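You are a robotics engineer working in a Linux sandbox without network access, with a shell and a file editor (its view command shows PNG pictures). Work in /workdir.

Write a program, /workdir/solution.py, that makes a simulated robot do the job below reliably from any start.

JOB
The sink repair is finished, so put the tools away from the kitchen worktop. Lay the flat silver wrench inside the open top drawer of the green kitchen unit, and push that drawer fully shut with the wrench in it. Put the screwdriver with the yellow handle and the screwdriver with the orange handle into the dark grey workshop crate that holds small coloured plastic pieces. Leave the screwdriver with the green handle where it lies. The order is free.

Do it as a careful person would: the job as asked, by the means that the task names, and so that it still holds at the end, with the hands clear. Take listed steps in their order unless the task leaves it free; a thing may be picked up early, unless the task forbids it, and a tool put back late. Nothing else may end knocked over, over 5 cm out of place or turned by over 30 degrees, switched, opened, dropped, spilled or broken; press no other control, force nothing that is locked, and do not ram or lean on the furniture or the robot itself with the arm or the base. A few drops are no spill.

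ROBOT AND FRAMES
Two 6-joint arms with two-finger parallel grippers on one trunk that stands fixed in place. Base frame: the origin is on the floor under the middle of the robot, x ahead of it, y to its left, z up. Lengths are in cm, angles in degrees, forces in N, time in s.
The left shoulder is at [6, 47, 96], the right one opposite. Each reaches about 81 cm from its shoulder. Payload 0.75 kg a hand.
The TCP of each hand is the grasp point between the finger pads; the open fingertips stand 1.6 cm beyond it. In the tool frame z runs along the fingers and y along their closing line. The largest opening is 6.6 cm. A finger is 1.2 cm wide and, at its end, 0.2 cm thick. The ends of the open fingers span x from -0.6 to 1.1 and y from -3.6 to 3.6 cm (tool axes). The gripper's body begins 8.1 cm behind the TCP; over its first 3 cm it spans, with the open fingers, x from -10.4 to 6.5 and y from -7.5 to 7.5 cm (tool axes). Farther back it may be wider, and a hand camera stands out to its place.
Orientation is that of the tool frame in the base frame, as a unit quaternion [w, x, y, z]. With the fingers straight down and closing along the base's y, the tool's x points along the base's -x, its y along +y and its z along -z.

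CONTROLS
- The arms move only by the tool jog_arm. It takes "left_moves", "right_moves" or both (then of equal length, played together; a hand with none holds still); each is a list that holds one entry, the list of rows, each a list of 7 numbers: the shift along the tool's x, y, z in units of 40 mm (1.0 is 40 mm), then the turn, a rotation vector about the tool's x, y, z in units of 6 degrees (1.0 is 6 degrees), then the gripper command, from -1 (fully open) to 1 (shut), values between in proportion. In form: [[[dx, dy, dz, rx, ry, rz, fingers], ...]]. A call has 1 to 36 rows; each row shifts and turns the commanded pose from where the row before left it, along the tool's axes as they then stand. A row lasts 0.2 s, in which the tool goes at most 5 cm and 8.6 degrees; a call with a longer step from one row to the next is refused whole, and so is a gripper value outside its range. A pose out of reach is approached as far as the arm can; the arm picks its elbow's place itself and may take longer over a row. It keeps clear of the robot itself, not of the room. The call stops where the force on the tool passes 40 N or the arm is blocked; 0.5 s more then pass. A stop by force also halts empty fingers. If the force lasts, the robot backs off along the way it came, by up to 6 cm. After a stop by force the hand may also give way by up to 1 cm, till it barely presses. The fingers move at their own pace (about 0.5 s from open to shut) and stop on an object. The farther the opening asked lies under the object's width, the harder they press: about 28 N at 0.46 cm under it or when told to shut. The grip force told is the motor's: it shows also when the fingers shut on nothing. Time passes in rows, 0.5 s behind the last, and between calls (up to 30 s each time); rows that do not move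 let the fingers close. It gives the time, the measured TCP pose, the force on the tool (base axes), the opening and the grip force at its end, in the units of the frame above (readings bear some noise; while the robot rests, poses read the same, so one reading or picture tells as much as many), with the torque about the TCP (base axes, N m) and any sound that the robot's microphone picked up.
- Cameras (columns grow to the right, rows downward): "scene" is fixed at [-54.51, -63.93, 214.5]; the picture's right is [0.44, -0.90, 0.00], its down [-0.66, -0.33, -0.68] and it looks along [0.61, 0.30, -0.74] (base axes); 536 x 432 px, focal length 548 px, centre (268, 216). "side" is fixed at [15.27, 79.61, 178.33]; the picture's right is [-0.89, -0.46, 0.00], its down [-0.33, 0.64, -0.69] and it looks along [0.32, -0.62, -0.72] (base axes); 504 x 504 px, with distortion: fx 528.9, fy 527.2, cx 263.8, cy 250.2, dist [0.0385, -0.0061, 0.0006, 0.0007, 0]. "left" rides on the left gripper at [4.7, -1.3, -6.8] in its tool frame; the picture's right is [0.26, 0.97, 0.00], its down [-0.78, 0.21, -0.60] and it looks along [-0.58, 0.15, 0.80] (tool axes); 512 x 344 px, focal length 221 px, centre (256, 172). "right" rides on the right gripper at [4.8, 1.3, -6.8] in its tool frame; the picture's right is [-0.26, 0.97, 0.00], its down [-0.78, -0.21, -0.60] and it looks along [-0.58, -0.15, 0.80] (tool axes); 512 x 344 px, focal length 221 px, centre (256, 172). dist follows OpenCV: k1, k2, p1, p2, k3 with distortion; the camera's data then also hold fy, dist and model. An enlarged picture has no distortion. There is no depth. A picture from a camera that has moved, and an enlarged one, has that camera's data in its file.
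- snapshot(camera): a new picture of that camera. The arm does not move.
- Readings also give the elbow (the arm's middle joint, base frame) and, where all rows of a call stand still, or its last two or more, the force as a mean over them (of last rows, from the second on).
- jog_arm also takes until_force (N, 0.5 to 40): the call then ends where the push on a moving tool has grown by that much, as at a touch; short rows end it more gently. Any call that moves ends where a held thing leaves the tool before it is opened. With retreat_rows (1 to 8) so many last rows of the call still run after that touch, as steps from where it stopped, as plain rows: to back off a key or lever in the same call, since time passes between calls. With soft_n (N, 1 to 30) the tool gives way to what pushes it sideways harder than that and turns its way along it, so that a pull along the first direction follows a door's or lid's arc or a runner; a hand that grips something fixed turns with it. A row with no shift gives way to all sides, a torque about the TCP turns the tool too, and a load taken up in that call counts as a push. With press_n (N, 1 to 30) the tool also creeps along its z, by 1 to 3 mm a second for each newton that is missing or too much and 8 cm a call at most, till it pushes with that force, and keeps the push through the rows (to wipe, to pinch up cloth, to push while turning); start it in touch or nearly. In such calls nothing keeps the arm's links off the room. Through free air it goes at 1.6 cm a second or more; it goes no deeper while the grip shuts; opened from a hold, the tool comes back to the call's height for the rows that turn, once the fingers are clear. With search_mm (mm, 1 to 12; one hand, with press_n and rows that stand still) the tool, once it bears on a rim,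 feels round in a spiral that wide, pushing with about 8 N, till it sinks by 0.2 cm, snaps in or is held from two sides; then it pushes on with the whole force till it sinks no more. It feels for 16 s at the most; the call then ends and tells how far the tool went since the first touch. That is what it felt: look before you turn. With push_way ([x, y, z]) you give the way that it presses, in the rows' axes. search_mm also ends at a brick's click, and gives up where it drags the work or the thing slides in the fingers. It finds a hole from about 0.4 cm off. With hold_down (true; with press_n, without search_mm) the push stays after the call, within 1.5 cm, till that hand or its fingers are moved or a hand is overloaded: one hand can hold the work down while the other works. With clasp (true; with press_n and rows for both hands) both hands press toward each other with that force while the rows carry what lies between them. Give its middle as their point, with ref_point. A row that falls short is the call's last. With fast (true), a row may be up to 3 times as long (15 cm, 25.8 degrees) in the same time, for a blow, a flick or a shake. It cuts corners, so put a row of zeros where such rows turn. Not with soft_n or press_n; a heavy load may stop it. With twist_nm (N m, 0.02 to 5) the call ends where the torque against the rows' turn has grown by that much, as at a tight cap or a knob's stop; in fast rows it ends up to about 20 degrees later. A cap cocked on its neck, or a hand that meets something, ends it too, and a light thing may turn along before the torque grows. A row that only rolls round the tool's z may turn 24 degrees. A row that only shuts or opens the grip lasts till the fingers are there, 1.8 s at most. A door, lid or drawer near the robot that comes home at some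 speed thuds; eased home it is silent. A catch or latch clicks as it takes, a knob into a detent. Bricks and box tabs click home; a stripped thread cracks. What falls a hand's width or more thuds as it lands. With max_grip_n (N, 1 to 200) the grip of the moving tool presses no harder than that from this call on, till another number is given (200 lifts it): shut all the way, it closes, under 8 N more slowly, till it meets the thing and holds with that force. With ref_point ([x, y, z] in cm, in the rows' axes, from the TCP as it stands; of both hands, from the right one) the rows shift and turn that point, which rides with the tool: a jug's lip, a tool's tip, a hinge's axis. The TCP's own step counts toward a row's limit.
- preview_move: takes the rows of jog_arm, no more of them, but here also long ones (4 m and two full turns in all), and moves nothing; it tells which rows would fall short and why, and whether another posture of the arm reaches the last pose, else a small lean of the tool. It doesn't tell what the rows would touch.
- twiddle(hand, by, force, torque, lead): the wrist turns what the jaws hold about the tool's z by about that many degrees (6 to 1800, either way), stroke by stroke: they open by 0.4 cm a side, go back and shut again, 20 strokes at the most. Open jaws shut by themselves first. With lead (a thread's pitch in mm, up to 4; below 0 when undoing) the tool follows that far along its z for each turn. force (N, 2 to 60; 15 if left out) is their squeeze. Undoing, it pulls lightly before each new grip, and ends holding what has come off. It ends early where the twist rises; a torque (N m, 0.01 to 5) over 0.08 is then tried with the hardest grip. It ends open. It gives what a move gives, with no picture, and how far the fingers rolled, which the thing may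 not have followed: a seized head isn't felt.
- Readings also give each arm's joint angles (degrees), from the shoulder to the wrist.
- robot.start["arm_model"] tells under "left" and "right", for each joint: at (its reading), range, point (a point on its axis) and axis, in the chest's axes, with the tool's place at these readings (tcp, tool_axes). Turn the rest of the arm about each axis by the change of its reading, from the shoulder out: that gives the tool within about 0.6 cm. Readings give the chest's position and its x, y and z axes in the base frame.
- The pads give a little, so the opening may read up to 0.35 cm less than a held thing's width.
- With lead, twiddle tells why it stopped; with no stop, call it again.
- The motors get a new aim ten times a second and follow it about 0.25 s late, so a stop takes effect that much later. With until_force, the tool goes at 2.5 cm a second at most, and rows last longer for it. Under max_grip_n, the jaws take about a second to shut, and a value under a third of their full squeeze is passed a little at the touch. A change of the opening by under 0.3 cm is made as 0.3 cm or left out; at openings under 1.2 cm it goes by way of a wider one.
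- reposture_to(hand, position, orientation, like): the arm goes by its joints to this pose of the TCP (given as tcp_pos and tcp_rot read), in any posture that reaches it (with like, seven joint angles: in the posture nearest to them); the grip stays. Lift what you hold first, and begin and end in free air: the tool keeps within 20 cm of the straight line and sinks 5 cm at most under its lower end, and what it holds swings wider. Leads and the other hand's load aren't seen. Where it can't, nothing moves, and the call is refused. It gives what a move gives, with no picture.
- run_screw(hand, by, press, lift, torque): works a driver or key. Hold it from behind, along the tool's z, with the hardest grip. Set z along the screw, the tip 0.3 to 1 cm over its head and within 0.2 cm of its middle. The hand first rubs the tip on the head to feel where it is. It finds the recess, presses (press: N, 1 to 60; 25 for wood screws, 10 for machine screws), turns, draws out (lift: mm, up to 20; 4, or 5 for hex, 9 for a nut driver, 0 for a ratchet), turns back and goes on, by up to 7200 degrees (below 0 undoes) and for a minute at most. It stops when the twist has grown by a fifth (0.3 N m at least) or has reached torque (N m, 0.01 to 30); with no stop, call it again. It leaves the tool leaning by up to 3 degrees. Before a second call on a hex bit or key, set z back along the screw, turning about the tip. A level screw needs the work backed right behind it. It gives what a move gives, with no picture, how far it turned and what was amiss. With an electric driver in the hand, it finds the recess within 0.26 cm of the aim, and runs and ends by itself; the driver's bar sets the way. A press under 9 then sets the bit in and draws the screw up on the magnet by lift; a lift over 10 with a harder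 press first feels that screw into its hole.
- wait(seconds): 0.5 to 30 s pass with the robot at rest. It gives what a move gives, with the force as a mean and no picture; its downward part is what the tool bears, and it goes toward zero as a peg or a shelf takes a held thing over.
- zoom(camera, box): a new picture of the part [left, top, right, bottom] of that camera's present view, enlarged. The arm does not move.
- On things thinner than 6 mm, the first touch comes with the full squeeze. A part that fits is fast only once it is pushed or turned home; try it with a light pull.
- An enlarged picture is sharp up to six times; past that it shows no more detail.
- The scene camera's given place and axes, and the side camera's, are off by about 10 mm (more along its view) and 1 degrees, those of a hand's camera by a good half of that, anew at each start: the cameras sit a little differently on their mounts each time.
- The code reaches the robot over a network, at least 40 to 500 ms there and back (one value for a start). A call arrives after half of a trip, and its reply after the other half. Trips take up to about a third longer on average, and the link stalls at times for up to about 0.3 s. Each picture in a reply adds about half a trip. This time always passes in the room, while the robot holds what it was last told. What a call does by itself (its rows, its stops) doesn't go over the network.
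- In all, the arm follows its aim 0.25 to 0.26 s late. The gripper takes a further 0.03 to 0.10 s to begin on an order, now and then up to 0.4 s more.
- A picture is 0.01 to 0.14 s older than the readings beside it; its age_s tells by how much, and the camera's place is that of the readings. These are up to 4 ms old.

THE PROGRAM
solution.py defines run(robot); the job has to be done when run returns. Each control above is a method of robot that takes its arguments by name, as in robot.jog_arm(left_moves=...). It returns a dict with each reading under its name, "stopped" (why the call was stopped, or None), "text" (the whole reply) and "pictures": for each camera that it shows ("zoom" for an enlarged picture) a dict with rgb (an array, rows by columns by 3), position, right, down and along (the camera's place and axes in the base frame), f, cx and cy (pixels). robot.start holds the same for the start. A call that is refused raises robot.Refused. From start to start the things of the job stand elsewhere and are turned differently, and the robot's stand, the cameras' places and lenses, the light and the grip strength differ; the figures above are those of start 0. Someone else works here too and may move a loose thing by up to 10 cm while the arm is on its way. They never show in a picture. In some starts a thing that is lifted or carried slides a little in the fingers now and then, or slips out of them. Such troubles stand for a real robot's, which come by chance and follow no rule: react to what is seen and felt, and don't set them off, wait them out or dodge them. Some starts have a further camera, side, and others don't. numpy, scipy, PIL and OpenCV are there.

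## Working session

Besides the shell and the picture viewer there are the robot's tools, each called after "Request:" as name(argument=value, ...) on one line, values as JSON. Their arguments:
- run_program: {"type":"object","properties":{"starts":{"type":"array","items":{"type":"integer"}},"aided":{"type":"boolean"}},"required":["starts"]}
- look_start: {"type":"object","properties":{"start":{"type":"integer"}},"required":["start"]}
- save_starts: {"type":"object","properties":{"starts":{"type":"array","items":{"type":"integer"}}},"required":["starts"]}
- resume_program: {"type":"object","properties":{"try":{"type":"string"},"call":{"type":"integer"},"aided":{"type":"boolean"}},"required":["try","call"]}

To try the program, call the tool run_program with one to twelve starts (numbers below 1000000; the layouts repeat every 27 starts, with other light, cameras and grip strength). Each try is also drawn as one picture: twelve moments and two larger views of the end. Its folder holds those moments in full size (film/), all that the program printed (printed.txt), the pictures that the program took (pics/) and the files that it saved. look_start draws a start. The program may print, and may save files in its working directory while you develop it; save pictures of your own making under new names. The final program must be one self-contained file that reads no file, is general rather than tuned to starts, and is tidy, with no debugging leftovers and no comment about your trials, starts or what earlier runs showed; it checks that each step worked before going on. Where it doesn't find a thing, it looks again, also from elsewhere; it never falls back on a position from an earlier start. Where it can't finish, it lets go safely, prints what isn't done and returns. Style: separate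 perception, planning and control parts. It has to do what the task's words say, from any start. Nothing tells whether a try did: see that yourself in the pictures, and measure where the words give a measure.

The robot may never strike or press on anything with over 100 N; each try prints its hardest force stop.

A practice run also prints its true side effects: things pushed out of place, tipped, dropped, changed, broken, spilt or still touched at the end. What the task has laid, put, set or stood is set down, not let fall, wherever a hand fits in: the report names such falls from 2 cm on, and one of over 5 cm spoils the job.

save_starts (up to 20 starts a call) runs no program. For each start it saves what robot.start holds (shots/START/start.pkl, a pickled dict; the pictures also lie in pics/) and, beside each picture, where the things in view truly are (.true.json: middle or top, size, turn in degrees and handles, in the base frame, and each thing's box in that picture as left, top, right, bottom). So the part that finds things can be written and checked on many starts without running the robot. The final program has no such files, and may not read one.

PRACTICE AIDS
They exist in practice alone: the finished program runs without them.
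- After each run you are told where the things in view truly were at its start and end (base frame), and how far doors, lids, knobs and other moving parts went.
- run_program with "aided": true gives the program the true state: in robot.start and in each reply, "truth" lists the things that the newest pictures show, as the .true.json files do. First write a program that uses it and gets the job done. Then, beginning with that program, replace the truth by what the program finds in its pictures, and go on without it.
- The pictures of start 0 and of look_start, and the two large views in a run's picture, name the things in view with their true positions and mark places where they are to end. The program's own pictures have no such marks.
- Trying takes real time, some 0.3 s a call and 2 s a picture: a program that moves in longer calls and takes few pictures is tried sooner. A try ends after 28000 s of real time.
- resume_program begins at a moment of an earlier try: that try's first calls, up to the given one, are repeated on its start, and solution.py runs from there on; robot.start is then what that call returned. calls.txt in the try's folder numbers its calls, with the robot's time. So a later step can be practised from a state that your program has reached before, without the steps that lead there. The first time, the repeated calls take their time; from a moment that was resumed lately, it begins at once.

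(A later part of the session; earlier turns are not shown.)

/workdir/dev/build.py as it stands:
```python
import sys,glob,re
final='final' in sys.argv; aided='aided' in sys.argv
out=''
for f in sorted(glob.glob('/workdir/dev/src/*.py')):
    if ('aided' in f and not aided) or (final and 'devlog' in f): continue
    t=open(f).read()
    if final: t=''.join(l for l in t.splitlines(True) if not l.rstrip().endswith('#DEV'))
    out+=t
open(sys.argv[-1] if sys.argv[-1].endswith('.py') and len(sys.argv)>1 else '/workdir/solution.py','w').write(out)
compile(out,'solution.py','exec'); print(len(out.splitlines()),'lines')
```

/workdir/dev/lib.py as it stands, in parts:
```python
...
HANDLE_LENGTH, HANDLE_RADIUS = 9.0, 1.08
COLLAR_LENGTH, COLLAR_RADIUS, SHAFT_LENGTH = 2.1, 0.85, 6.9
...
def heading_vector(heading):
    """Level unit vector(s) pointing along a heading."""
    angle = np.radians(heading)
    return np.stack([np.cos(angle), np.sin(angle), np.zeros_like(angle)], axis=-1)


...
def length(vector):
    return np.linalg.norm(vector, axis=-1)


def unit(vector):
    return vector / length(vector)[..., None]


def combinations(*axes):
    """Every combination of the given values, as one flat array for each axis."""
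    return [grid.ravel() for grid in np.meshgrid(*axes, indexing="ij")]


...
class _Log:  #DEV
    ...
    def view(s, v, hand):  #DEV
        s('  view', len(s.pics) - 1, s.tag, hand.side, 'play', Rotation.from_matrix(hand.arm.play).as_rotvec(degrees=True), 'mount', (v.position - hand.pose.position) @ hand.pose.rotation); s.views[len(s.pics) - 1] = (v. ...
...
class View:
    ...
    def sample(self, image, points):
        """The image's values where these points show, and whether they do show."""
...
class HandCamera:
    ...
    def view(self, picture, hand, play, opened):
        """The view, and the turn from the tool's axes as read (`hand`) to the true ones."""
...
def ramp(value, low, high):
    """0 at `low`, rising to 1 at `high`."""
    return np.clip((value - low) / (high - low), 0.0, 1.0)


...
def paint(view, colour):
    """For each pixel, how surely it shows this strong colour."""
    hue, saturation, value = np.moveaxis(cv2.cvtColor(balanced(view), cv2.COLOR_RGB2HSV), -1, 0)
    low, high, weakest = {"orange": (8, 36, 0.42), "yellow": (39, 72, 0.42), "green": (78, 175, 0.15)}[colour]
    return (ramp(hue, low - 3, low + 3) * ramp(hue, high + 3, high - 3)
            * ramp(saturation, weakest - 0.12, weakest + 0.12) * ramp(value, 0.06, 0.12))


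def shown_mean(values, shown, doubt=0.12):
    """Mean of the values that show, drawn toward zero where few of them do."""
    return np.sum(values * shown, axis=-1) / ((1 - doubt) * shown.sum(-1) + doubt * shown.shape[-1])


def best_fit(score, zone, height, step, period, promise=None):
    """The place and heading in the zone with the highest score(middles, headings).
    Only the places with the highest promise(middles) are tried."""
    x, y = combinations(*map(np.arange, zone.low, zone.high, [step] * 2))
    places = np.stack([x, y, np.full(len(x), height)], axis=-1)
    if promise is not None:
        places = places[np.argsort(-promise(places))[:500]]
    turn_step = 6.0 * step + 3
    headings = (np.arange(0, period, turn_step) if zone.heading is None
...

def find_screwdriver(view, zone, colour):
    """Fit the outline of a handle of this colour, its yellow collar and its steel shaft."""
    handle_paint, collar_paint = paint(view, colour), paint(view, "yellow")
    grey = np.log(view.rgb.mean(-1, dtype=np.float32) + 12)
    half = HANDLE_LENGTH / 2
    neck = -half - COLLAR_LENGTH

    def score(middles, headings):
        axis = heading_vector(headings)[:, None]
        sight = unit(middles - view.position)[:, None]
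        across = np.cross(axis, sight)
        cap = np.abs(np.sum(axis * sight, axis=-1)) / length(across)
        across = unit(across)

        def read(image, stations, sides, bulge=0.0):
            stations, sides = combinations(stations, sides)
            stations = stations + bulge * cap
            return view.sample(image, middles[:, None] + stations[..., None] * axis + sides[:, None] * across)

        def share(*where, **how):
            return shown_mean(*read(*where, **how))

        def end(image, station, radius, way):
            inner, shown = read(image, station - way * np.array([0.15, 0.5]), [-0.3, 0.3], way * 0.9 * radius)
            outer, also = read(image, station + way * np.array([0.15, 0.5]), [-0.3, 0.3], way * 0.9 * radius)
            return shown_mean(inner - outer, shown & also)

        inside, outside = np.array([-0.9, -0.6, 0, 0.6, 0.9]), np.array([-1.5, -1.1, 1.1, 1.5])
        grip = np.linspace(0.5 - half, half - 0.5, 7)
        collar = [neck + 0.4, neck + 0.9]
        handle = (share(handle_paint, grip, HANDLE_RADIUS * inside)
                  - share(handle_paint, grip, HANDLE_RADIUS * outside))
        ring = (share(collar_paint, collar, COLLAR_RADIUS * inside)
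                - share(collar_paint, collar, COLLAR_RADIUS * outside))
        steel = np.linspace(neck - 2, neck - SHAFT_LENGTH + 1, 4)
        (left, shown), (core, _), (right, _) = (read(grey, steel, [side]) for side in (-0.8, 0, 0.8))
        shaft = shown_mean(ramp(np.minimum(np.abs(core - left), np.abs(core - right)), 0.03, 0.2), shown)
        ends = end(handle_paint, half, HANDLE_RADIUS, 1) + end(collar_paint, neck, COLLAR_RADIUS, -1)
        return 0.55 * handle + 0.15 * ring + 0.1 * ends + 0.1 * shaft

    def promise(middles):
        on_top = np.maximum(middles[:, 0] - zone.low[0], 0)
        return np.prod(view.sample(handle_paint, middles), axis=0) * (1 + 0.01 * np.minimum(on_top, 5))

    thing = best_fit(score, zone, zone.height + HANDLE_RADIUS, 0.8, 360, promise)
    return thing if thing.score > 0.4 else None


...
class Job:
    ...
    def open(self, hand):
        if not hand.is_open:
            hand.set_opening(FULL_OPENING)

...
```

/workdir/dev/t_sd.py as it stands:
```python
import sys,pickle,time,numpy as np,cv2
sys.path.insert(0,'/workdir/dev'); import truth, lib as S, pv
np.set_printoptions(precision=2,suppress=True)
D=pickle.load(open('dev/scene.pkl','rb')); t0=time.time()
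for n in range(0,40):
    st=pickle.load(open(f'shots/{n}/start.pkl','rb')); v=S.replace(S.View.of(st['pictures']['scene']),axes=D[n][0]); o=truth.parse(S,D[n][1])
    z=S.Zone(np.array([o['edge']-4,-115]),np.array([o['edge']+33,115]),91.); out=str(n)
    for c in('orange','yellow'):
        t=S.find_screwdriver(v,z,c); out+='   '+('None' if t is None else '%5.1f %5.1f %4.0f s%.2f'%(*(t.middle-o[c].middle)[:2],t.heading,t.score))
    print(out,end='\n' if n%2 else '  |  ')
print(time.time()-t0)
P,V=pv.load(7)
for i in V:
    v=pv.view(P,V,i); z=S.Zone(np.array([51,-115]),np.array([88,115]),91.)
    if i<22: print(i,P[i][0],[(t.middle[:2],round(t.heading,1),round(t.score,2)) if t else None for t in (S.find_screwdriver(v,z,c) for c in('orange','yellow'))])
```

View /workdir/dev/g.png

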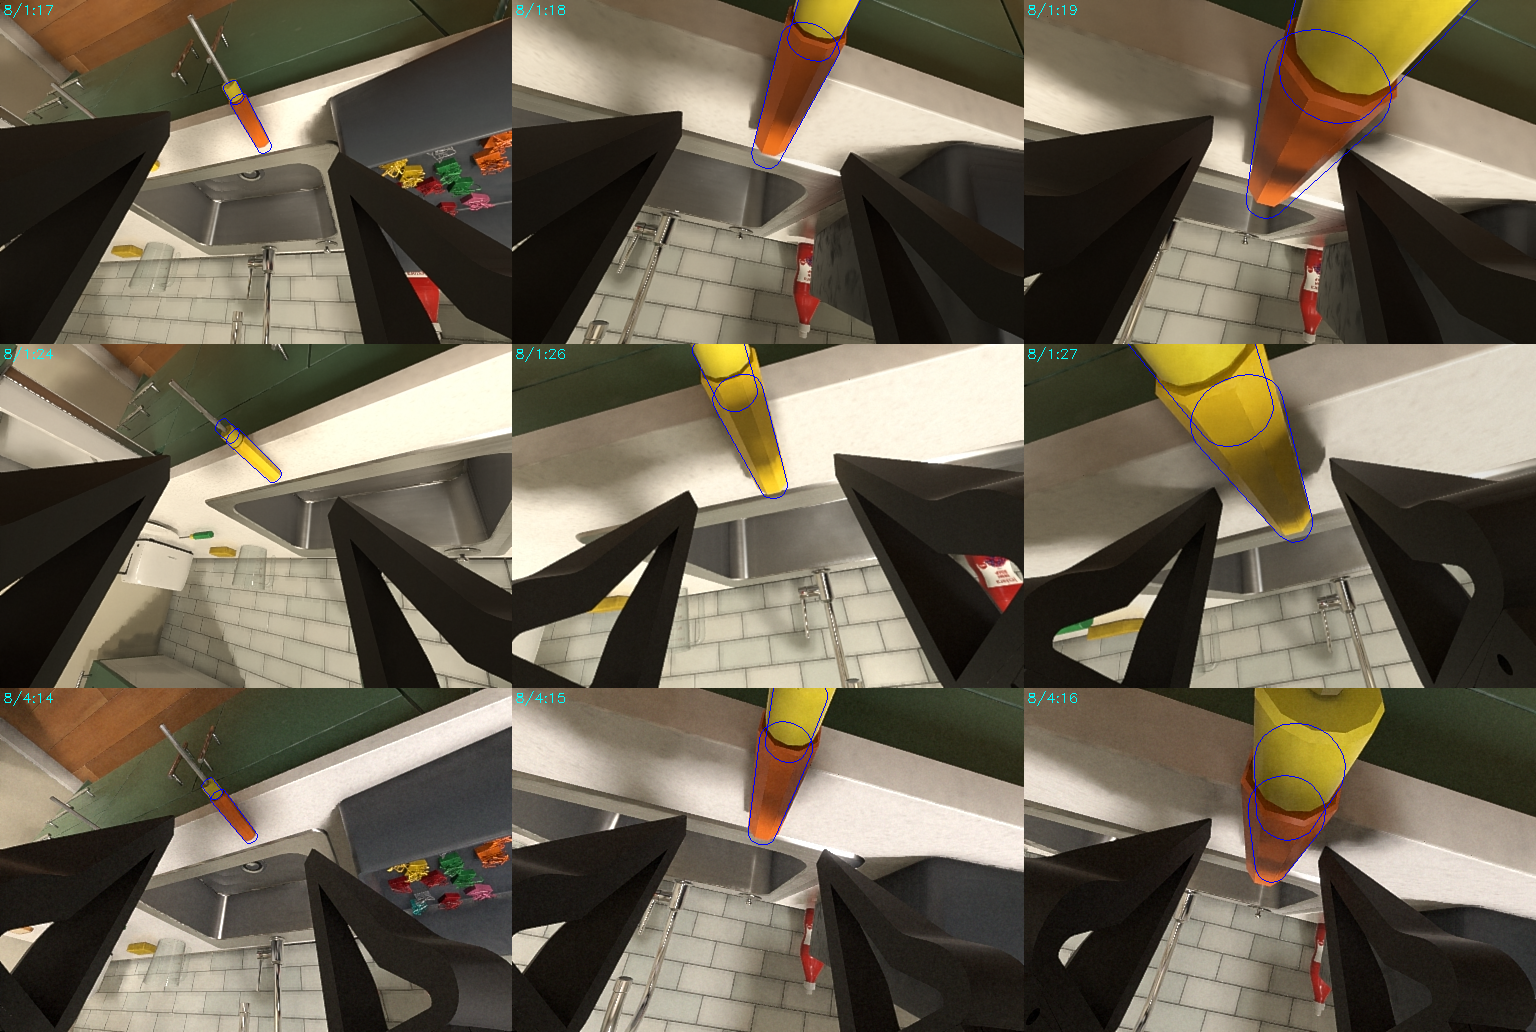

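```bash
cd /workdir && python3 - <<'E'
p='/workdir/dev/src/12_finders.py'; t=open(p).read()
a=t.index('def shown_mean'); b=t.index('def best_fit')
t=t[:a]+'''def shown_mean(tests, doubt=0.1):
    """Weighted mean of the tests (weight, values, shown) that show in the picture,
    drawn toward zero where few of them do."""
    total = sum(weight * np.sum(values * shown, axis=-1) for weight, values, shown in tests)
    return total / sum(weight * np.sum(doubt + (1 - doubt) * shown, axis=-1) for weight, _, shown in tests)


def contrast(view, image, points, outward, gaps=(0.12, 0.35)):
    """How much the image falls off across an outline, and where that shows."""
    pixel = length(points - view.position)[..., None] / view.focal
    steps = np.concatenate([outward * np.maximum(gap, 5 * gap * pixel) for gap in gaps], axis=-2)
    points = np.concatenate([points] * len(gaps), axis=-2)
    (inner, shown), (outer, also) = view.sample(image, points - steps), view.sample(image, points + steps)
    return inner - outer, shown & also


'''+t[b:]
a=t.index('def find_screwdriver')
t=t[:a]+'''def find_screwdriver(view, zone, colour):
    """Fit the outline of a handle of this colour, its yellow collar and its steel shaft."""
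    handle_paint, collar_paint = paint(view, colour), paint(view, "yellow")
    either = np.maximum(handle_paint, collar_paint)
    grey = np.log(view.rgb.mean(-1, dtype=np.float32) + 12)
    half = HANDLE_LENGTH / 2
    neck = -half - COLLAR_LENGTH

    def score(middles, headings):
        middles, axis = middles[:, None], heading_vector(headings)[:, None]
        across = unit(np.cross(axis, middles - view.position))

        def points(stations, sides):
            stations, sides = combinations(stations, sides)
            return middles + stations[:, None] * axis + sides[:, None] * across

        def flanks(image, stations, radius):
            outward = combinations(stations, [-1, 1])[1][:, None] * across
            return contrast(view, image, points(stations, [-radius, radius]), outward)

        def end(image, station, radius):
            sight = unit(points([station], [0.0]) - view.position)
            outward = np.sign(station) * np.cross(sight, across)
            bulge = 0.9 * radius * np.abs(np.sum(sight * axis, axis=-1, keepdims=True))
            return contrast(view, image, points([station], [-0.3, 0.3]) + bulge * outward, outward)

        steel = np.linspace(neck - 2, neck - SHAFT_LENGTH + 1, 4)
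        (left, shown), (core, _), (right, _) = (view.sample(grey, points(steel, [side])) for side in (-0.8, 0, 0.8))
        own, own_shown = view.sample(handle_paint, points(np.linspace(-2, half - 1, 5), [0.0]))
        return shown_mean([
            (1.0, *flanks(either, np.linspace(0.3 - half, half - 0.3, 8), HANDLE_RADIUS)),
            (1.0, *flanks(collar_paint, [neck + 0.3, neck + 1.3], COLLAR_RADIUS)),
            (2.0, *end(handle_paint, half, HANDLE_RADIUS)),
            (1.5, *end(collar_paint, neck, COLLAR_RADIUS)),
            (2.0, 2 * own - 1, own_shown),
            (2.0, ramp(np.minimum(np.abs(core - left), np.abs(core - right)), 0.03, 0.2), shown)])

    def promise(middles):
        return np.prod(view.sample(handle_paint, middles), axis=0) * ramp(middles[:, 0] - zone.low[0], -30, 4)

    thing = best_fit(score, zone, zone.height + HANDLE_RADIUS, 0.8, 360, promise)
    return thing if thing.score > 0.45 else None
'''
open(p,'w').write(t)
E
python3 dev/build.py aided dev/lib.py; rm -f dev/g.png; python3 dev/t_sd2.py 0 8/1 8/4 8/7 8/2 8/21 8/23 7/0; python3 dev/t_sd.py | head -21
```

```text
1314 lines
8/1 o | l  0.34  0.93  1.9 s0.79 | h  0.30  1.17  2.1 s0.95 | t -0.54  1.25  2.4 s0.80
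8/1 y | l -0.06  1.70  0.6 s0.78 | h  1.76 -0.03  1.0 s0.93 | t  0.34  0.12  1.2 s0.88
8/4 o | l -0.10 -0.74  1.6 s0.82 | h  0.34 -0.39  1.7 s0.88 | t  0.41 -0.11  4.8 s0.65
8/4 y | locate None | l -0.04 -0.31  2.3 s0.84 | h  0.22 -0.31  2.3 s0.94 | t -0.03 -0.18  0.3 s0.90
8/7 o | l  0.12 -0.11  1.4 s0.75 | h  1.04 -0.23  0.8 s0.85 | t  1.99 -0.36  1.4 s0.82
8/7 y | l  0.06 -0.11  2.0 s0.76 | h  0.69  0.27  1.7 s0.94 | t  1.51  0.49  1.7 s0.91
8/2 o | l  0.64 -0.08  1.3 s0.80 | h  0.38  0.10  1.5 s0.93 | t  0.74  0.01  0.9 s0.93
8/2 y | l  0.09  0.21  1.9 s0.81 | h  0.26  0.42  1.8 s0.94 | t  0.72  0.54  1.5 s0.74
8/21 o | l  0.17  0.42  1.2 s0.91 | h  0.71  0.43  1.9 s0.94 | t  0.65  0.37  0.3 s0.87
8/21 y | l -0.10  0.78  1.5 s0.79 | h  0.69  0.60  1.6 s0.92 | t  1.21  0.80  0.1 s0.81
8/23 o | l  0.71 -0.42  1.3 s0.78 | h  1.01 -0.81  3.4 s0.82 | t  1.70 -0.93  0.2 s0.71
8/23 y | l  0.26 -0.79  1.7 s0.82 | h  1.26 -1.19  1.3 s0.78 | t  2.08 -0.86  0.7 s0.60
7/0 o | l  0.53 -0.48  1.4 s0.79 | h  0.82 -0.59  1.9 s0.89
7/0 y | l  0.09 -0.86  1.0 s0.84 | h  2.43  0.61  1.5 s0.85
0    -1.5  -2.5    2 s0.75    -1.3  -2.2    3 s0.74  |  1    -0.5   0.4    5 s0.71    -1.0   0.6    1 s0.72
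2    -1.9  -0.2    0 s0.69    -2.2  -0.3    1 s0.61  |  3    -0.6   0.1    1 s0.75    -0.6   0.1    2 s0.70
4    -2.3  -1.3    4 s0.75    -2.3  -1.1    3 s0.73  |  5     0.4   0.8   -0 s0.63    -1.4   0.1 -175 s0.60
6   None     0.6   0.6    3 s0.67  |  7    -0.0  -0.2    1 s0.76     0.0  -0.0    0 s0.70
8    -0.3  -0.1    3 s0.76    -0.3  -0.2    2 s0.76  |  9    -0.9  -0.7    2 s0.76    -0.9  -0.7    2 s0.72
10     0.3  -0.3    0 s0.64    -0.0   0.0   -5 s0.63  |  11    -1.1   0.1    1 s0.75    -1.1   0.2    1 s0.72
12    -0.5  -0.4    2 s0.72    -0.5  -0.6    4 s0.68  |  13    -1.3  -0.6    3 s0.71    -1.5  -0.9    2 s0.60
14    -0.4  -0.9    1 s0.74    -2.3  -1.0 -178 s0.65  |  15    10.4  25.8   79 s0.50     0.8   0.5    2 s0.71
16    -0.2   0.4   -2 s0.61    -0.4   0.6   -2 s0.56  |  17    -0.0  -0.1    1 s0.72    -0.5  -0.2   -0 s0.70
18    -0.1  -0.5    2 s0.59     0.1  -0.5    1 s0.73  |  19     0.8  -0.9    2 s0.73     1.0  -0.8    2 s0.73
20     0.1  -0.5    1 s0.74     0.3  -0.5    2 s0.75  |  21    -0.3  -0.8    3 s0.71    -0.3  -1.0    3 s0.68
22    -0.1   0.8    3 s0.63    -0.3   1.0    4 s0.75  |  23     0.9   0.2    1 s0.73     0.9  -0.3    1 s0.69
24    -0.1  -0.2    3 s0.69    -0.2   0.1    0 s0.65  |  25     0.3   1.0    1 s0.74     0.1   0.9   -0 s0.73
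26    -0.6  -0.0    3 s0.81    -0.6  -0.1    2 s0.80  |  27    -3.1  -0.7    4 s0.49    -0.5  -0.5    2 s0.71
28    -2.0  -0.0    2 s0.73    -2.0   0.4   -0 s0.70  |  29    -1.2  -0.1    3 s0.65    -1.3   0.1    1 s0.68
30    -0.4   1.0   -1 s0.71    -0.4   1.1    0 s0.62  |  31     0.9  -0.9    3 s0.63     0.4  -1.1    3 s0.69
32    -3.1  55.0  -91 s0.48     0.9   1.9    2 s0.66  |  33    -0.1  -2.2    2 s0.71    -0.1  -1.7    2 s0.66
34    -1.2   0.6    3 s0.75    28.0  59.0   23 s0.55  |  35     1.2   1.2    2 s0.71     1.0   1.0    2 s0.76
36    -0.6  -0.1    3 s0.74    -0.8  -0.2    2 s0.71  |  37     0.4   0.3    1 s0.71     0.2   0.1    2 s0.71
38    -0.3  -0.3    2 s0.73    -1.4  -0.2    2 s0.74  |  39     0.6   1.5    1 s0.69     0.4   1.9    1 s0.72
31.415849685668945
```

```bash
cd /workdir && ls && ls dev dev/src && wc -l dev/src/*.py && cat dev/src/00_head.py dev/src/01_devlog.py dev/build.py
```

```text
dev
pics
runs
shots
solution.py
start0
dev:
base.py
build.py
g.png
grid.py
lg.py
lib.py
m1.png
m2.png
m3.png
manh.py
mkscene.py
mont.py
pv.py
scene.pkl
src
summ.py
t1.py
t2.py
t3.py
t_col.py
t_plan.py
t_plan2.py
t_push.py
t_push2.py
t_sd.py
t_sd2.py
truth.py
vis.py

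dev/src:
00_head.py
01_devlog.py
10_views.py
12_finders.py
15_aided.py
20_planning.py
30_control.py
40_job.py
  141 dev/src/00_head.py
   19 dev/src/01_devlog.py
  140 dev/src/10_views.py
  117 dev/src/12_finders.py
   27 dev/src/15_aided.py
  424 dev/src/20_planning.py
  140 dev/src/30_control.py
  306 dev/src/40_job.py
 1314 total
"""Put the tools away: the wrench into the drawer, two screwdrivers into the crate.

The file has four parts: perception (pictures to places), planning (places to hand poses),
control (hand poses to robot calls) and the job, which strings them together.
Lengths are in cm and angles in degrees, in the base frame unless said otherwise.
"""
from dataclasses import dataclass, replace
from functools import partial

import cv2
import numpy as np
from scipy import ndimage, optimize
from scipy.spatial.transform import Rotation

# Sizes of the furniture and the things.
WORKTOP = 91.0                  # height of the worktop
SLAB = 3.0                      # its thickness
STRIP = 9.0                     # its depth in front of the sink
DRAWER_TOP, DRAWER_FLOOR = 87.6, 76.8
DRAWER_WIDTH, PANEL = 60.0, 1.9  # width and thickness of the drawer's front
PULL_HEIGHT, PULL_LENGTH = 80.5, 20.0
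RECESS = 4.5                    # how far the shut front stands behind the worktop's edge
CRATE_SIZE, CRATE_RIM, CRATE_FLOOR = np.array([40.0, 30.0]), 103.1, 91.5
PIECE_HEIGHT = 2.4
WRENCH_LENGTH, WRENCH_WIDTH, WRENCH_HEAD, WRENCH_THICKNESS = 21.1, 1.35, 2.3, 0.6
HANDLE_LENGTH, HANDLE_RADIUS = 9.0, 1.08
COLLAR_LENGTH, COLLAR_RADIUS, SHAFT_LENGTH = 2.1, 0.85, 6.9

# Sizes of the robot.
FULL_OPENING, FINGERTIP = 6.6, 1.6
SAG = np.array([0.0, 0.0, -0.4])  # the loaded joints leave the hand this far from its reading
STAND_FRONT, STAND_SIDE, STAND_TOP = 18.0, 61.0, 84.0

UP = np.array([0.0, 0.0, 1.0])
AHEAD = np.array([1.0, 0.0, 0.0])


class Setback(Exception):
    """A step did not work out; the job may look again and retry."""


class OutOfReach(Setback):
    """No pose or way serves the purpose."""


class Dropped(Setback):
    """The held thing has left the fingers."""


def heading_vector(heading):
    """Level unit vector(s) pointing along a heading."""
    angle = np.radians(heading)
    return np.stack([np.cos(angle), np.sin(angle), np.zeros_like(angle)], axis=-1)


def heading_of(vector):
    return np.degrees(np.arctan2(vector[..., 1], vector[..., 0]))


def wrap(angle, period=360.0):
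    return (angle + period / 2) % period - period / 2


def length(vector):
    return np.linalg.norm(vector, axis=-1)


def unit(vector):
    return vector / length(vector)[..., None]


def combinations(*axes):
    """Every combination of the given values, as one flat array for each axis."""
    return [grid.ravel() for grid in np.meshgrid(*axes, indexing="ij")]


@dataclass
class Thing:
    """Something that lies level. A screwdriver's middle is that of its handle,
    and its heading points from the blade to the butt."""
    middle: np.ndarray
    heading: float
    score: float = 1.0

    def to_world(self, points):
        return self.middle + Rotation.from_euler("z", self.heading, degrees=True).apply(points)

    def to_own(self, points):
        turn = Rotation.from_euler("z", self.heading, degrees=True).as_matrix()
        return (points - self.middle) @ turn


@dataclass
class Drawer:
    front: float    # x of the front's outer face
    middle: float   # y of its middle


@dataclass
class Zone:
    """A level rectangle in which to look for a thing, and about which heading it has if known."""
    low: np.ndarray     # least x and y
    high: np.ndarray
    height: float
    heading: float = None

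    @classmethod
    def around(cls, point, reach, height, heading=None):
        return cls(point[:2] - reach, point[:2] + reach, height, heading)

    def holds(self, points):
        return ((points[..., :2] >= self.low) & (points[..., :2] <= self.high)).all(-1)


@dataclass
class Pose:
    """Place and axes of a hand's TCP; both may hold a batch of poses."""
    position: np.ndarray
    rotation: np.ndarray

    def __getitem__(self, index):
        return Pose(self.position[index], self.rotation[index])

    def shifted(self, offset):
        return Pose(self.position + offset, self.rotation)

    def carry(self, points):
        """Where points that ride with the tool are."""
        return self.position[..., None, :] + points @ np.swapaxes(self.rotation, -1, -2)

    def towards(self, goal, fractions):
        """Poses at these fractions of the straight way to the goal."""
        fractions = np.asarray(fractions, float)[:, None]
        turn = Rotation.from_matrix(self.rotation.T @ goal.rotation).as_rotvec()
        return Pose(self.position + fractions * (goal.position - self.position),
                    self.rotation @ Rotation.from_rotvec(fractions * turn).as_matrix())

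    def distance(self, goal):
        """Length and angle of the way to the goal."""
        turn = Rotation.from_matrix(self.rotation.T @ goal.rotation).magnitude()
        return length(goal.position - self.position), np.degrees(turn)


import pickle, time  #DEV
class _Log:  #DEV
    def __init__(s): s.lines = []; s.pics = []; s.tag = ''; s.truth = None; s.views = {}  #DEV
    def __call__(s, *a):  #DEV
        with np.printoptions(precision=2, suppress=True, linewidth=200): s.lines.append(' '.join(('%.2f' % x) if isinstance(x, float) else str(x) for x in a))  #DEV
    def jog(s, side, rows, options, r):  #DEV
        if 'truth' in r: s.truth = r['truth']  #DEV
        extra = [l for l in r['text'].split('\n') if not l.startswith(('left', 'right', 'chest', 'clock', 'stops so'))]  #DEV
        s('    jog', r['clock'], side[0], len(rows), {k: v for k, v in options.items() if k != 'push_way'} or '', r[side + '_tcp_pos'], 'F', r[side + '_contact_force'], 'w', r[side + '_width'], extra or '')  #DEV
    def pic(s, r, readings):  #DEV
        if 'truth' in r: s.truth = r['truth']  #DEV
        s.pics.append((s.tag, r['pictures'], r.get('truth'), {k: v for k, v in readings.items() if k not in ('pictures', 'text', 'truth', 'arm_model')})); return r  #DEV
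    def view(s, v, hand):  #DEV
        s('  view', len(s.pics) - 1, s.tag, hand.side, 'play', Rotation.from_matrix(hand.arm.play).as_rotvec(degrees=True), 'mount', (v.position - hand.pose.position) @ hand.pose.rotation); s.views[len(s.pics) - 1] = (v.position, v.axes, np.packbits(v.hidden))  #DEV
    def save(s):  #DEV
        open('log.txt', 'w').write('\n'.join(s.lines) + '\n'); pickle.dump((s.pics, s.views), open('pics.pkl', 'wb'))  #DEV
LOG = _Log()  #DEV
import sys,glob,re
final='final' in sys.argv; aided='aided' in sys.argv
out=''
for f in sorted(glob.glob('/workdir/dev/src/*.py')):
    if ('aided' in f and not aided) or (final and 'devlog' in f): continue
    t=open(f).read()
    if final: t=''.join(l for l in t.splitlines(True) if not l.rstrip().endswith('#DEV'))
    out+=t
open(sys.argv[-1] if sys.argv[-1].endswith('.py') and len(sys.argv)>1 else '/workdir/solution.py','w').write(out)
compile(out,'solution.py','exec'); print(len(out.splitlines()),'lines')
```

```bash
cd /workdir && cat dev/src/10_views.py dev/src/12_finders.py dev/src/15_aided.py
```

```text
# ======================================================================================
# Perception: cameras
# ======================================================================================

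@dataclass
class View:
    """A picture and the camera that took it; `hidden` marks the pixels that fingers cover."""
    rgb: np.ndarray
    position: np.ndarray
    axes: np.ndarray    # columns: right, down, along
    focal: float
    centre: np.ndarray
    hidden: np.ndarray

    @classmethod
    def of(cls, picture):
        axes = np.column_stack([picture[name] for name in ("right", "down", "along")])
        return cls(picture["rgb"], np.array(picture["position"], float),
                   Rotation.from_matrix(axes).as_matrix(), picture["f"],
                   np.array([picture["cx"], picture["cy"]]) - 0.5,
                   np.zeros(picture["rgb"].shape[:2], bool))

    def pixels(self, points):
        local = (points - self.position) @ self.axes
        return self.centre + self.focal * local[..., :2] / np.maximum(local[..., 2:], 0.01)

    def rays(self, pixels):
        flat = (pixels - self.centre) / self.focal
        return unit(np.concatenate([flat, np.ones_like(flat[..., :1])], axis=-1) @ self.axes.T)

    def sample(self, image, points):
        """The image's values where these points show, and whether they do show."""
        column, row = np.moveaxis(self.pixels(points), -1, 0)
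        shown = ndimage.map_coordinates(~self.hidden, [row, column], order=0)
        layers = [ndimage.map_coordinates(layer, [row, column], order=1)
                  for layer in np.moveaxis(np.atleast_3d(image), -1, 0)]
        return np.stack(layers, axis=-1).reshape(row.shape + image.shape[2:]), shown


def straight_edges(view):
    """For each straight edge in the picture: the normal of its plane through the camera,
    the ray to its middle and its length in pixels."""
    grey = np.uint8(255 * (cv2.cvtColor(view.rgb, cv2.COLOR_RGB2GRAY) / 255) ** 0.7)
    found = cv2.createLineSegmentDetector(cv2.LSD_REFINE_STD, 0.8, 0.6, 1.2).detect(grey)[0]
    ends = np.zeros((0, 2, 2)) if found is None else found.reshape(-1, 2, 2)
    keep = length(ends[:, 1] - ends[:, 0]) > 12
    for share in (0.25, 0.5, 0.75):
        column, row = (share * ends[:, 0] + (1 - share) * ends[:, 1]).T
        keep &= ndimage.map_coordinates(~view.hidden, [row, column], order=0)
    first, last = view.rays(ends[keep, 0]), view.rays(ends[keep, 1])
    return unit(np.cross(first, last)), unit(first + last), length(ends[keep, 1] - ends[keep, 0])


def levelling_turn(view, doubt):
    """The turn of the camera, of about `doubt` degrees, that lines the picture's straight
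    edges up with the axes of the kitchen."""
    normals, middles, lengths = straight_edges(view)
    doubt = np.radians(doubt)
    leverage = np.sqrt(np.clip(1 - middles ** 2, 0.03, 1))
    noise, weight = np.radians(0.25) + 0.35 / lengths, np.minimum(lengths, 80)

    def merit(turns, tolerance):
        turned = normals @ np.swapaxes(Rotation.from_rotvec(turns).as_matrix(), -1, -2)
        misfit = np.abs(turned / leverage).min(-1)
        return (np.exp(-0.5 * (misfit / tolerance) ** 2) @ weight
                - 12 * np.sum(turns ** 2, axis=-1) / doubt ** 2)

    def refine(turn):
        for step in range(12):
            turned = Rotation.from_rotvec(turn).apply(normals)
            axis = np.eye(3)[np.abs(turned / leverage).argmin(-1)] / leverage
            misfit, slope = np.sum(turned * axis, axis=-1), np.cross(turned, axis)
            tolerance = np.hypot(noise, doubt / 4 * 0.6 ** step)
            trust = np.exp(-0.5 * (misfit / tolerance / 1.5) ** 2) / tolerance ** 2
            turn = turn - np.linalg.solve((slope.T * trust) @ slope + np.eye(3) / doubt ** 2,
                                          slope.T @ (trust * misfit) + turn / doubt ** 2)
        return turn

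    trials = np.stack(combinations(*[np.arange(-5, 6) * doubt / 2] * 3), axis=-1)
    order = np.argsort(-merit(trials, np.hypot(noise, doubt / 4)))
    turns = np.array([refine(turn) for turn in trials[order[:6]]])
    return Rotation.from_rotvec(turns[np.argmax(merit(turns, noise))]).as_matrix()


def fixed_view(picture):
    view = View.of(picture)
    return replace(view, axes=levelling_turn(view, 1.0) @ view.axes)


def finger_mask(brightness):
    """The dark patches that reach into a hand camera's picture from its sides and bottom."""
    dark = cv2.GaussianBlur(brightness, (0, 0), 1.0) < 0.45 * np.percentile(brightness, 85)
    labels, _ = ndimage.label(cv2.morphologyEx(np.uint8(dark), cv2.MORPH_OPEN, np.ones((3, 3))))
    rooted = np.concatenate([labels[-1], labels[:, 0], labels[:, -1]])
    return np.isin(labels, rooted[rooted > 0])


class HandCamera:
    """Makes true views of a hand's pictures. What stays dark in all the pictures of the
    open hand is its fingers, and their tips tell how the camera sits on its mount."""

    TIPS = np.array([[0.3, -3.3, FINGERTIP], [0.3, 3.3, FINGERTIP]])

    def __init__(self, picture):
        self.brightest = picture["rgb"].max(-1)
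        self.offset = np.zeros(3)   # of the camera from its given place, in tool axes

    def _calibrate(self, view, hand, fingers):
        pixels = np.argwhere(fingers)[:, ::-1]
        normal, target = 0.01 * np.eye(3), np.zeros(3)
        for tip in self.TIPS:
            expected, root = view.pixels(hand.carry(np.array([tip, tip + [0.0, 0.1 * tip[1], -1.0]])))
            near = pixels[length(pixels - expected) < 55]
            if not len(near):
                return
            ray = view.rays(near[np.argmax(near @ (expected - root))]) @ hand.rotation
            across = np.eye(3) - np.outer(ray, ray)
            normal += across
            target += across @ (tip - (view.position - hand.position) @ hand.rotation)
        offset = np.linalg.solve(normal, target)
        if length(offset) < 2.2:
            self.offset = offset

    def view(self, picture, hand, play, opened):
        """The view, and the turn from the tool's axes as read (`hand`) to the true ones."""
        view, brightness = View.of(picture), picture["rgb"].max(-1)
        if opened:
            brightness = self.brightest = np.maximum(self.brightest, brightness)
        fingers = finger_mask(brightness)
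        if opened:
            self._calibrate(view, hand, fingers)
        mount = (view.position - hand.position) @ hand.rotation + self.offset
        view = replace(view, axes=hand.rotation @ play @ hand.rotation.T @ view.axes,
                       hidden=ndimage.binary_dilation(fingers, iterations=4))
        turn = levelling_turn(view, 3.0)
        tool = turn @ hand.rotation @ play
        return (replace(view, position=hand.position + SAG + tool @ mount, axes=turn @ view.axes),
                hand.rotation.T @ tool)


# ======================================================================================
# Perception: things
# ======================================================================================

def ramp(value, low, high):
    """0 at `low`, rising to 1 at `high`."""
    return np.clip((value - low) / (high - low), 0.0, 1.0)


def balanced(view):
    """The picture from 0 to 1, without the colour cast of its pale surfaces."""
    rgb = view.rgb.astype(np.float32) / 255
    most, least = rgb.max(-1), rgb.min(-1)
    pale = (most > 0.4) & (most < 0.98) & (least > 0.68 * most)
    cast = np.median(rgb[pale] / most[pale, None], axis=0) if pale.sum() > 500 else np.ones(3)
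    return np.float32(rgb / cast * cast.min())


def paint(view, colour):
    """For each pixel, how surely it shows this strong colour."""
    hue, saturation, value = np.moveaxis(cv2.cvtColor(balanced(view), cv2.COLOR_RGB2HSV), -1, 0)
    low, high, weakest = {"orange": (8, 36, 0.42), "yellow": (39, 72, 0.42), "green": (78, 175, 0.15)}[colour]
    return (ramp(hue, low - 3, low + 3) * ramp(hue, high + 3, high - 3)
            * ramp(saturation, weakest - 0.12, weakest + 0.12) * ramp(value, 0.06, 0.12))


def shown_mean(tests, doubt=0.1):
    """Weighted mean of the tests (weight, values, shown) that show in the picture,
    drawn toward zero where few of them do."""
    total = sum(weight * np.sum(values * shown, axis=-1) for weight, values, shown in tests)
    return total / sum(weight * np.sum(doubt + (1 - doubt) * shown, axis=-1) for weight, _, shown in tests)


def contrast(view, image, points, outward, gaps=(0.12, 0.35)):
    """How much the image falls off across an outline, and where that shows."""
    pixel = length(points - view.position)[..., None] / view.focal
    steps = np.concatenate([outward * np.maximum(gap, 5 * gap * pixel) for gap in gaps], axis=-2)
    points = np.concatenate([points] * len(gaps), axis=-2)
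    (inner, shown), (outer, also) = view.sample(image, points - steps), view.sample(image, points + steps)
    return inner - outer, shown & also


def best_fit(score, zone, height, step, period, promise=None):
    """The place and heading in the zone with the highest score(middles, headings).
    Only the places with the highest promise(middles) are tried."""
    x, y = combinations(*map(np.arange, zone.low, zone.high, [step] * 2))
    places = np.stack([x, y, np.full(len(x), height)], axis=-1)
    if promise is not None:
        places = places[np.argsort(-promise(places))[:500]]
    turn_step = 6.0 * step + 3
    headings = (np.arange(0, period, turn_step) if zone.heading is None
                else zone.heading + turn_step * np.arange(-2, 3))
    scores = np.array([score(places, np.full(len(places), heading)) for heading in headings])
    fits = []
    for _ in range(6):
        turn, place = np.unravel_index(np.argmax(scores), scores.shape)
        fits.append([*places[place], headings[turn]])
        alike = np.abs(wrap(headings - headings[turn], period)) < 3 * turn_step
        scores[np.ix_(alike, length(places - places[place]) < 4 * step)] = -np.inf
    fits = np.array(fits)
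    along, across, turn = combinations(*[[0, -1, 1]] * 3)
    for size in step * 0.8 ** np.arange(16):
        axis = heading_vector(fits[:, None, 3])
        shifts = size * (2 * along[:, None] * axis + across[:, None] * np.cross(UP, axis))
        middles, turned = fits[:, None, :3] + shifts, fits[:, None, 3] + turn * size * turn_step / step
        scores = score(middles.reshape(-1, 3), turned.ravel()).reshape(turned.shape)
        scores[~zone.holds(middles)] = -np.inf
        best = np.arange(len(fits)), scores.argmax(-1)
        fits, scores = np.column_stack([middles[best], turned[best]]), scores[best]
    *middle, heading = fits[np.argmax(scores)]
    return Thing(np.array(middle), wrap(heading, period), scores.max())


def find_screwdriver(view, zone, colour):
    """Fit the outline of a handle of this colour, its yellow collar and its steel shaft."""
    handle_paint, collar_paint = paint(view, colour), paint(view, "yellow")
    either = np.maximum(handle_paint, collar_paint)
    grey = np.log(view.rgb.mean(-1, dtype=np.float32) + 12)
    half = HANDLE_LENGTH / 2
    neck = -half - COLLAR_LENGTH

    def score(middles, headings):
        middles, axis = middles[:, None], heading_vector(headings)[:, None]
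        across = unit(np.cross(axis, middles - view.position))

        def points(stations, sides):
            stations, sides = combinations(stations, sides)
            return middles + stations[:, None] * axis + sides[:, None] * across

        def flanks(image, stations, radius):
            outward = combinations(stations, [-1, 1])[1][:, None] * across
            return contrast(view, image, points(stations, [-radius, radius]), outward)

        def end(image, station, radius):
            sight = unit(points([station], [0.0]) - view.position)
            outward = np.sign(station) * np.cross(sight, across)
            bulge = 0.9 * radius * np.abs(np.sum(sight * axis, axis=-1, keepdims=True))
            return contrast(view, image, points([station], [-0.3, 0.3]) + bulge * outward, outward)

        steel = np.linspace(neck - 2, neck - SHAFT_LENGTH + 1, 4)
        (left, shown), (core, _), (right, _) = (view.sample(grey, points(steel, [side])) for side in (-0.8, 0, 0.8))
        own, own_shown = view.sample(handle_paint, points(np.linspace(-2, half - 1, 5), [0.0]))
        return shown_mean([
            (1.0, *flanks(either, np.linspace(0.3 - half, half - 0.3, 8), HANDLE_RADIUS)),
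            (1.0, *flanks(collar_paint, [neck + 0.3, neck + 1.3], COLLAR_RADIUS)),
            (2.0, *end(handle_paint, half, HANDLE_RADIUS)),
            (1.5, *end(collar_paint, neck, COLLAR_RADIUS)),
            (2.0, 2 * own - 1, own_shown),
            (2.0, ramp(np.minimum(np.abs(core - left), np.abs(core - right)), 0.03, 0.2), shown)])

    def promise(middles):
        return np.prod(view.sample(handle_paint, middles), axis=0) * ramp(middles[:, 0] - zone.low[0], -30, 4)

    thing = best_fit(score, zone, zone.height + HANDLE_RADIUS, 0.8, 360, promise)
    return thing if thing.score > 0.45 else None


class Clutter:
    def __init__(self, view, crate):
        self.P = np.array([t['centre'] for t in LOG.truth if t['name'] == 'failed print'] + [[0, 0, 0]])
        for t in LOG.truth:
            if t['name'] == 'screwdriver':
                self.P = np.vstack([self.P, np.array(t['centre']) + np.outer(np.arange(-8, 9), heading_vector(t['yaw'] - 90.))])
    def at(self, p):
        from scipy.spatial import cKDTree
        return (cKDTree(self.P[:, :2]).query(p[..., :2])[0] < 1.7) * 1.0

def _named(n):
    if isinstance(LOG.truth, dict): LOG.truth = LOG.truth['things']
    return [t for t in LOG.truth if t['name'] == n]
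EDGE = []
def find_edge(view, near=None):
    if not EDGE: EDGE.append(round(min(t['centre'][0] for t in _named('screwdriver')) + 3))
    return EDGE[0]
def find_crate(view, edge, near=None):
    for t in _named('scrap crate'): return Thing(np.array(t['centre']), wrap(t['yaw'], 180))
def find_drawer(view, edge):
    for t in _named('top kitchen unit drawer'):
        if t['now'] > 2: return Drawer(t['handles'][0][0] + 3.6, t['centre'][1])
def find_wrench(view, zone):
    for t in _named('ten millimeter wrench'):
        if zone.holds(np.array(t['centre'])) and abs(t['centre'][2] - zone.height) < 5: return Thing(np.array(t['centre']), wrap(t['yaw'] + 90., 180))
```

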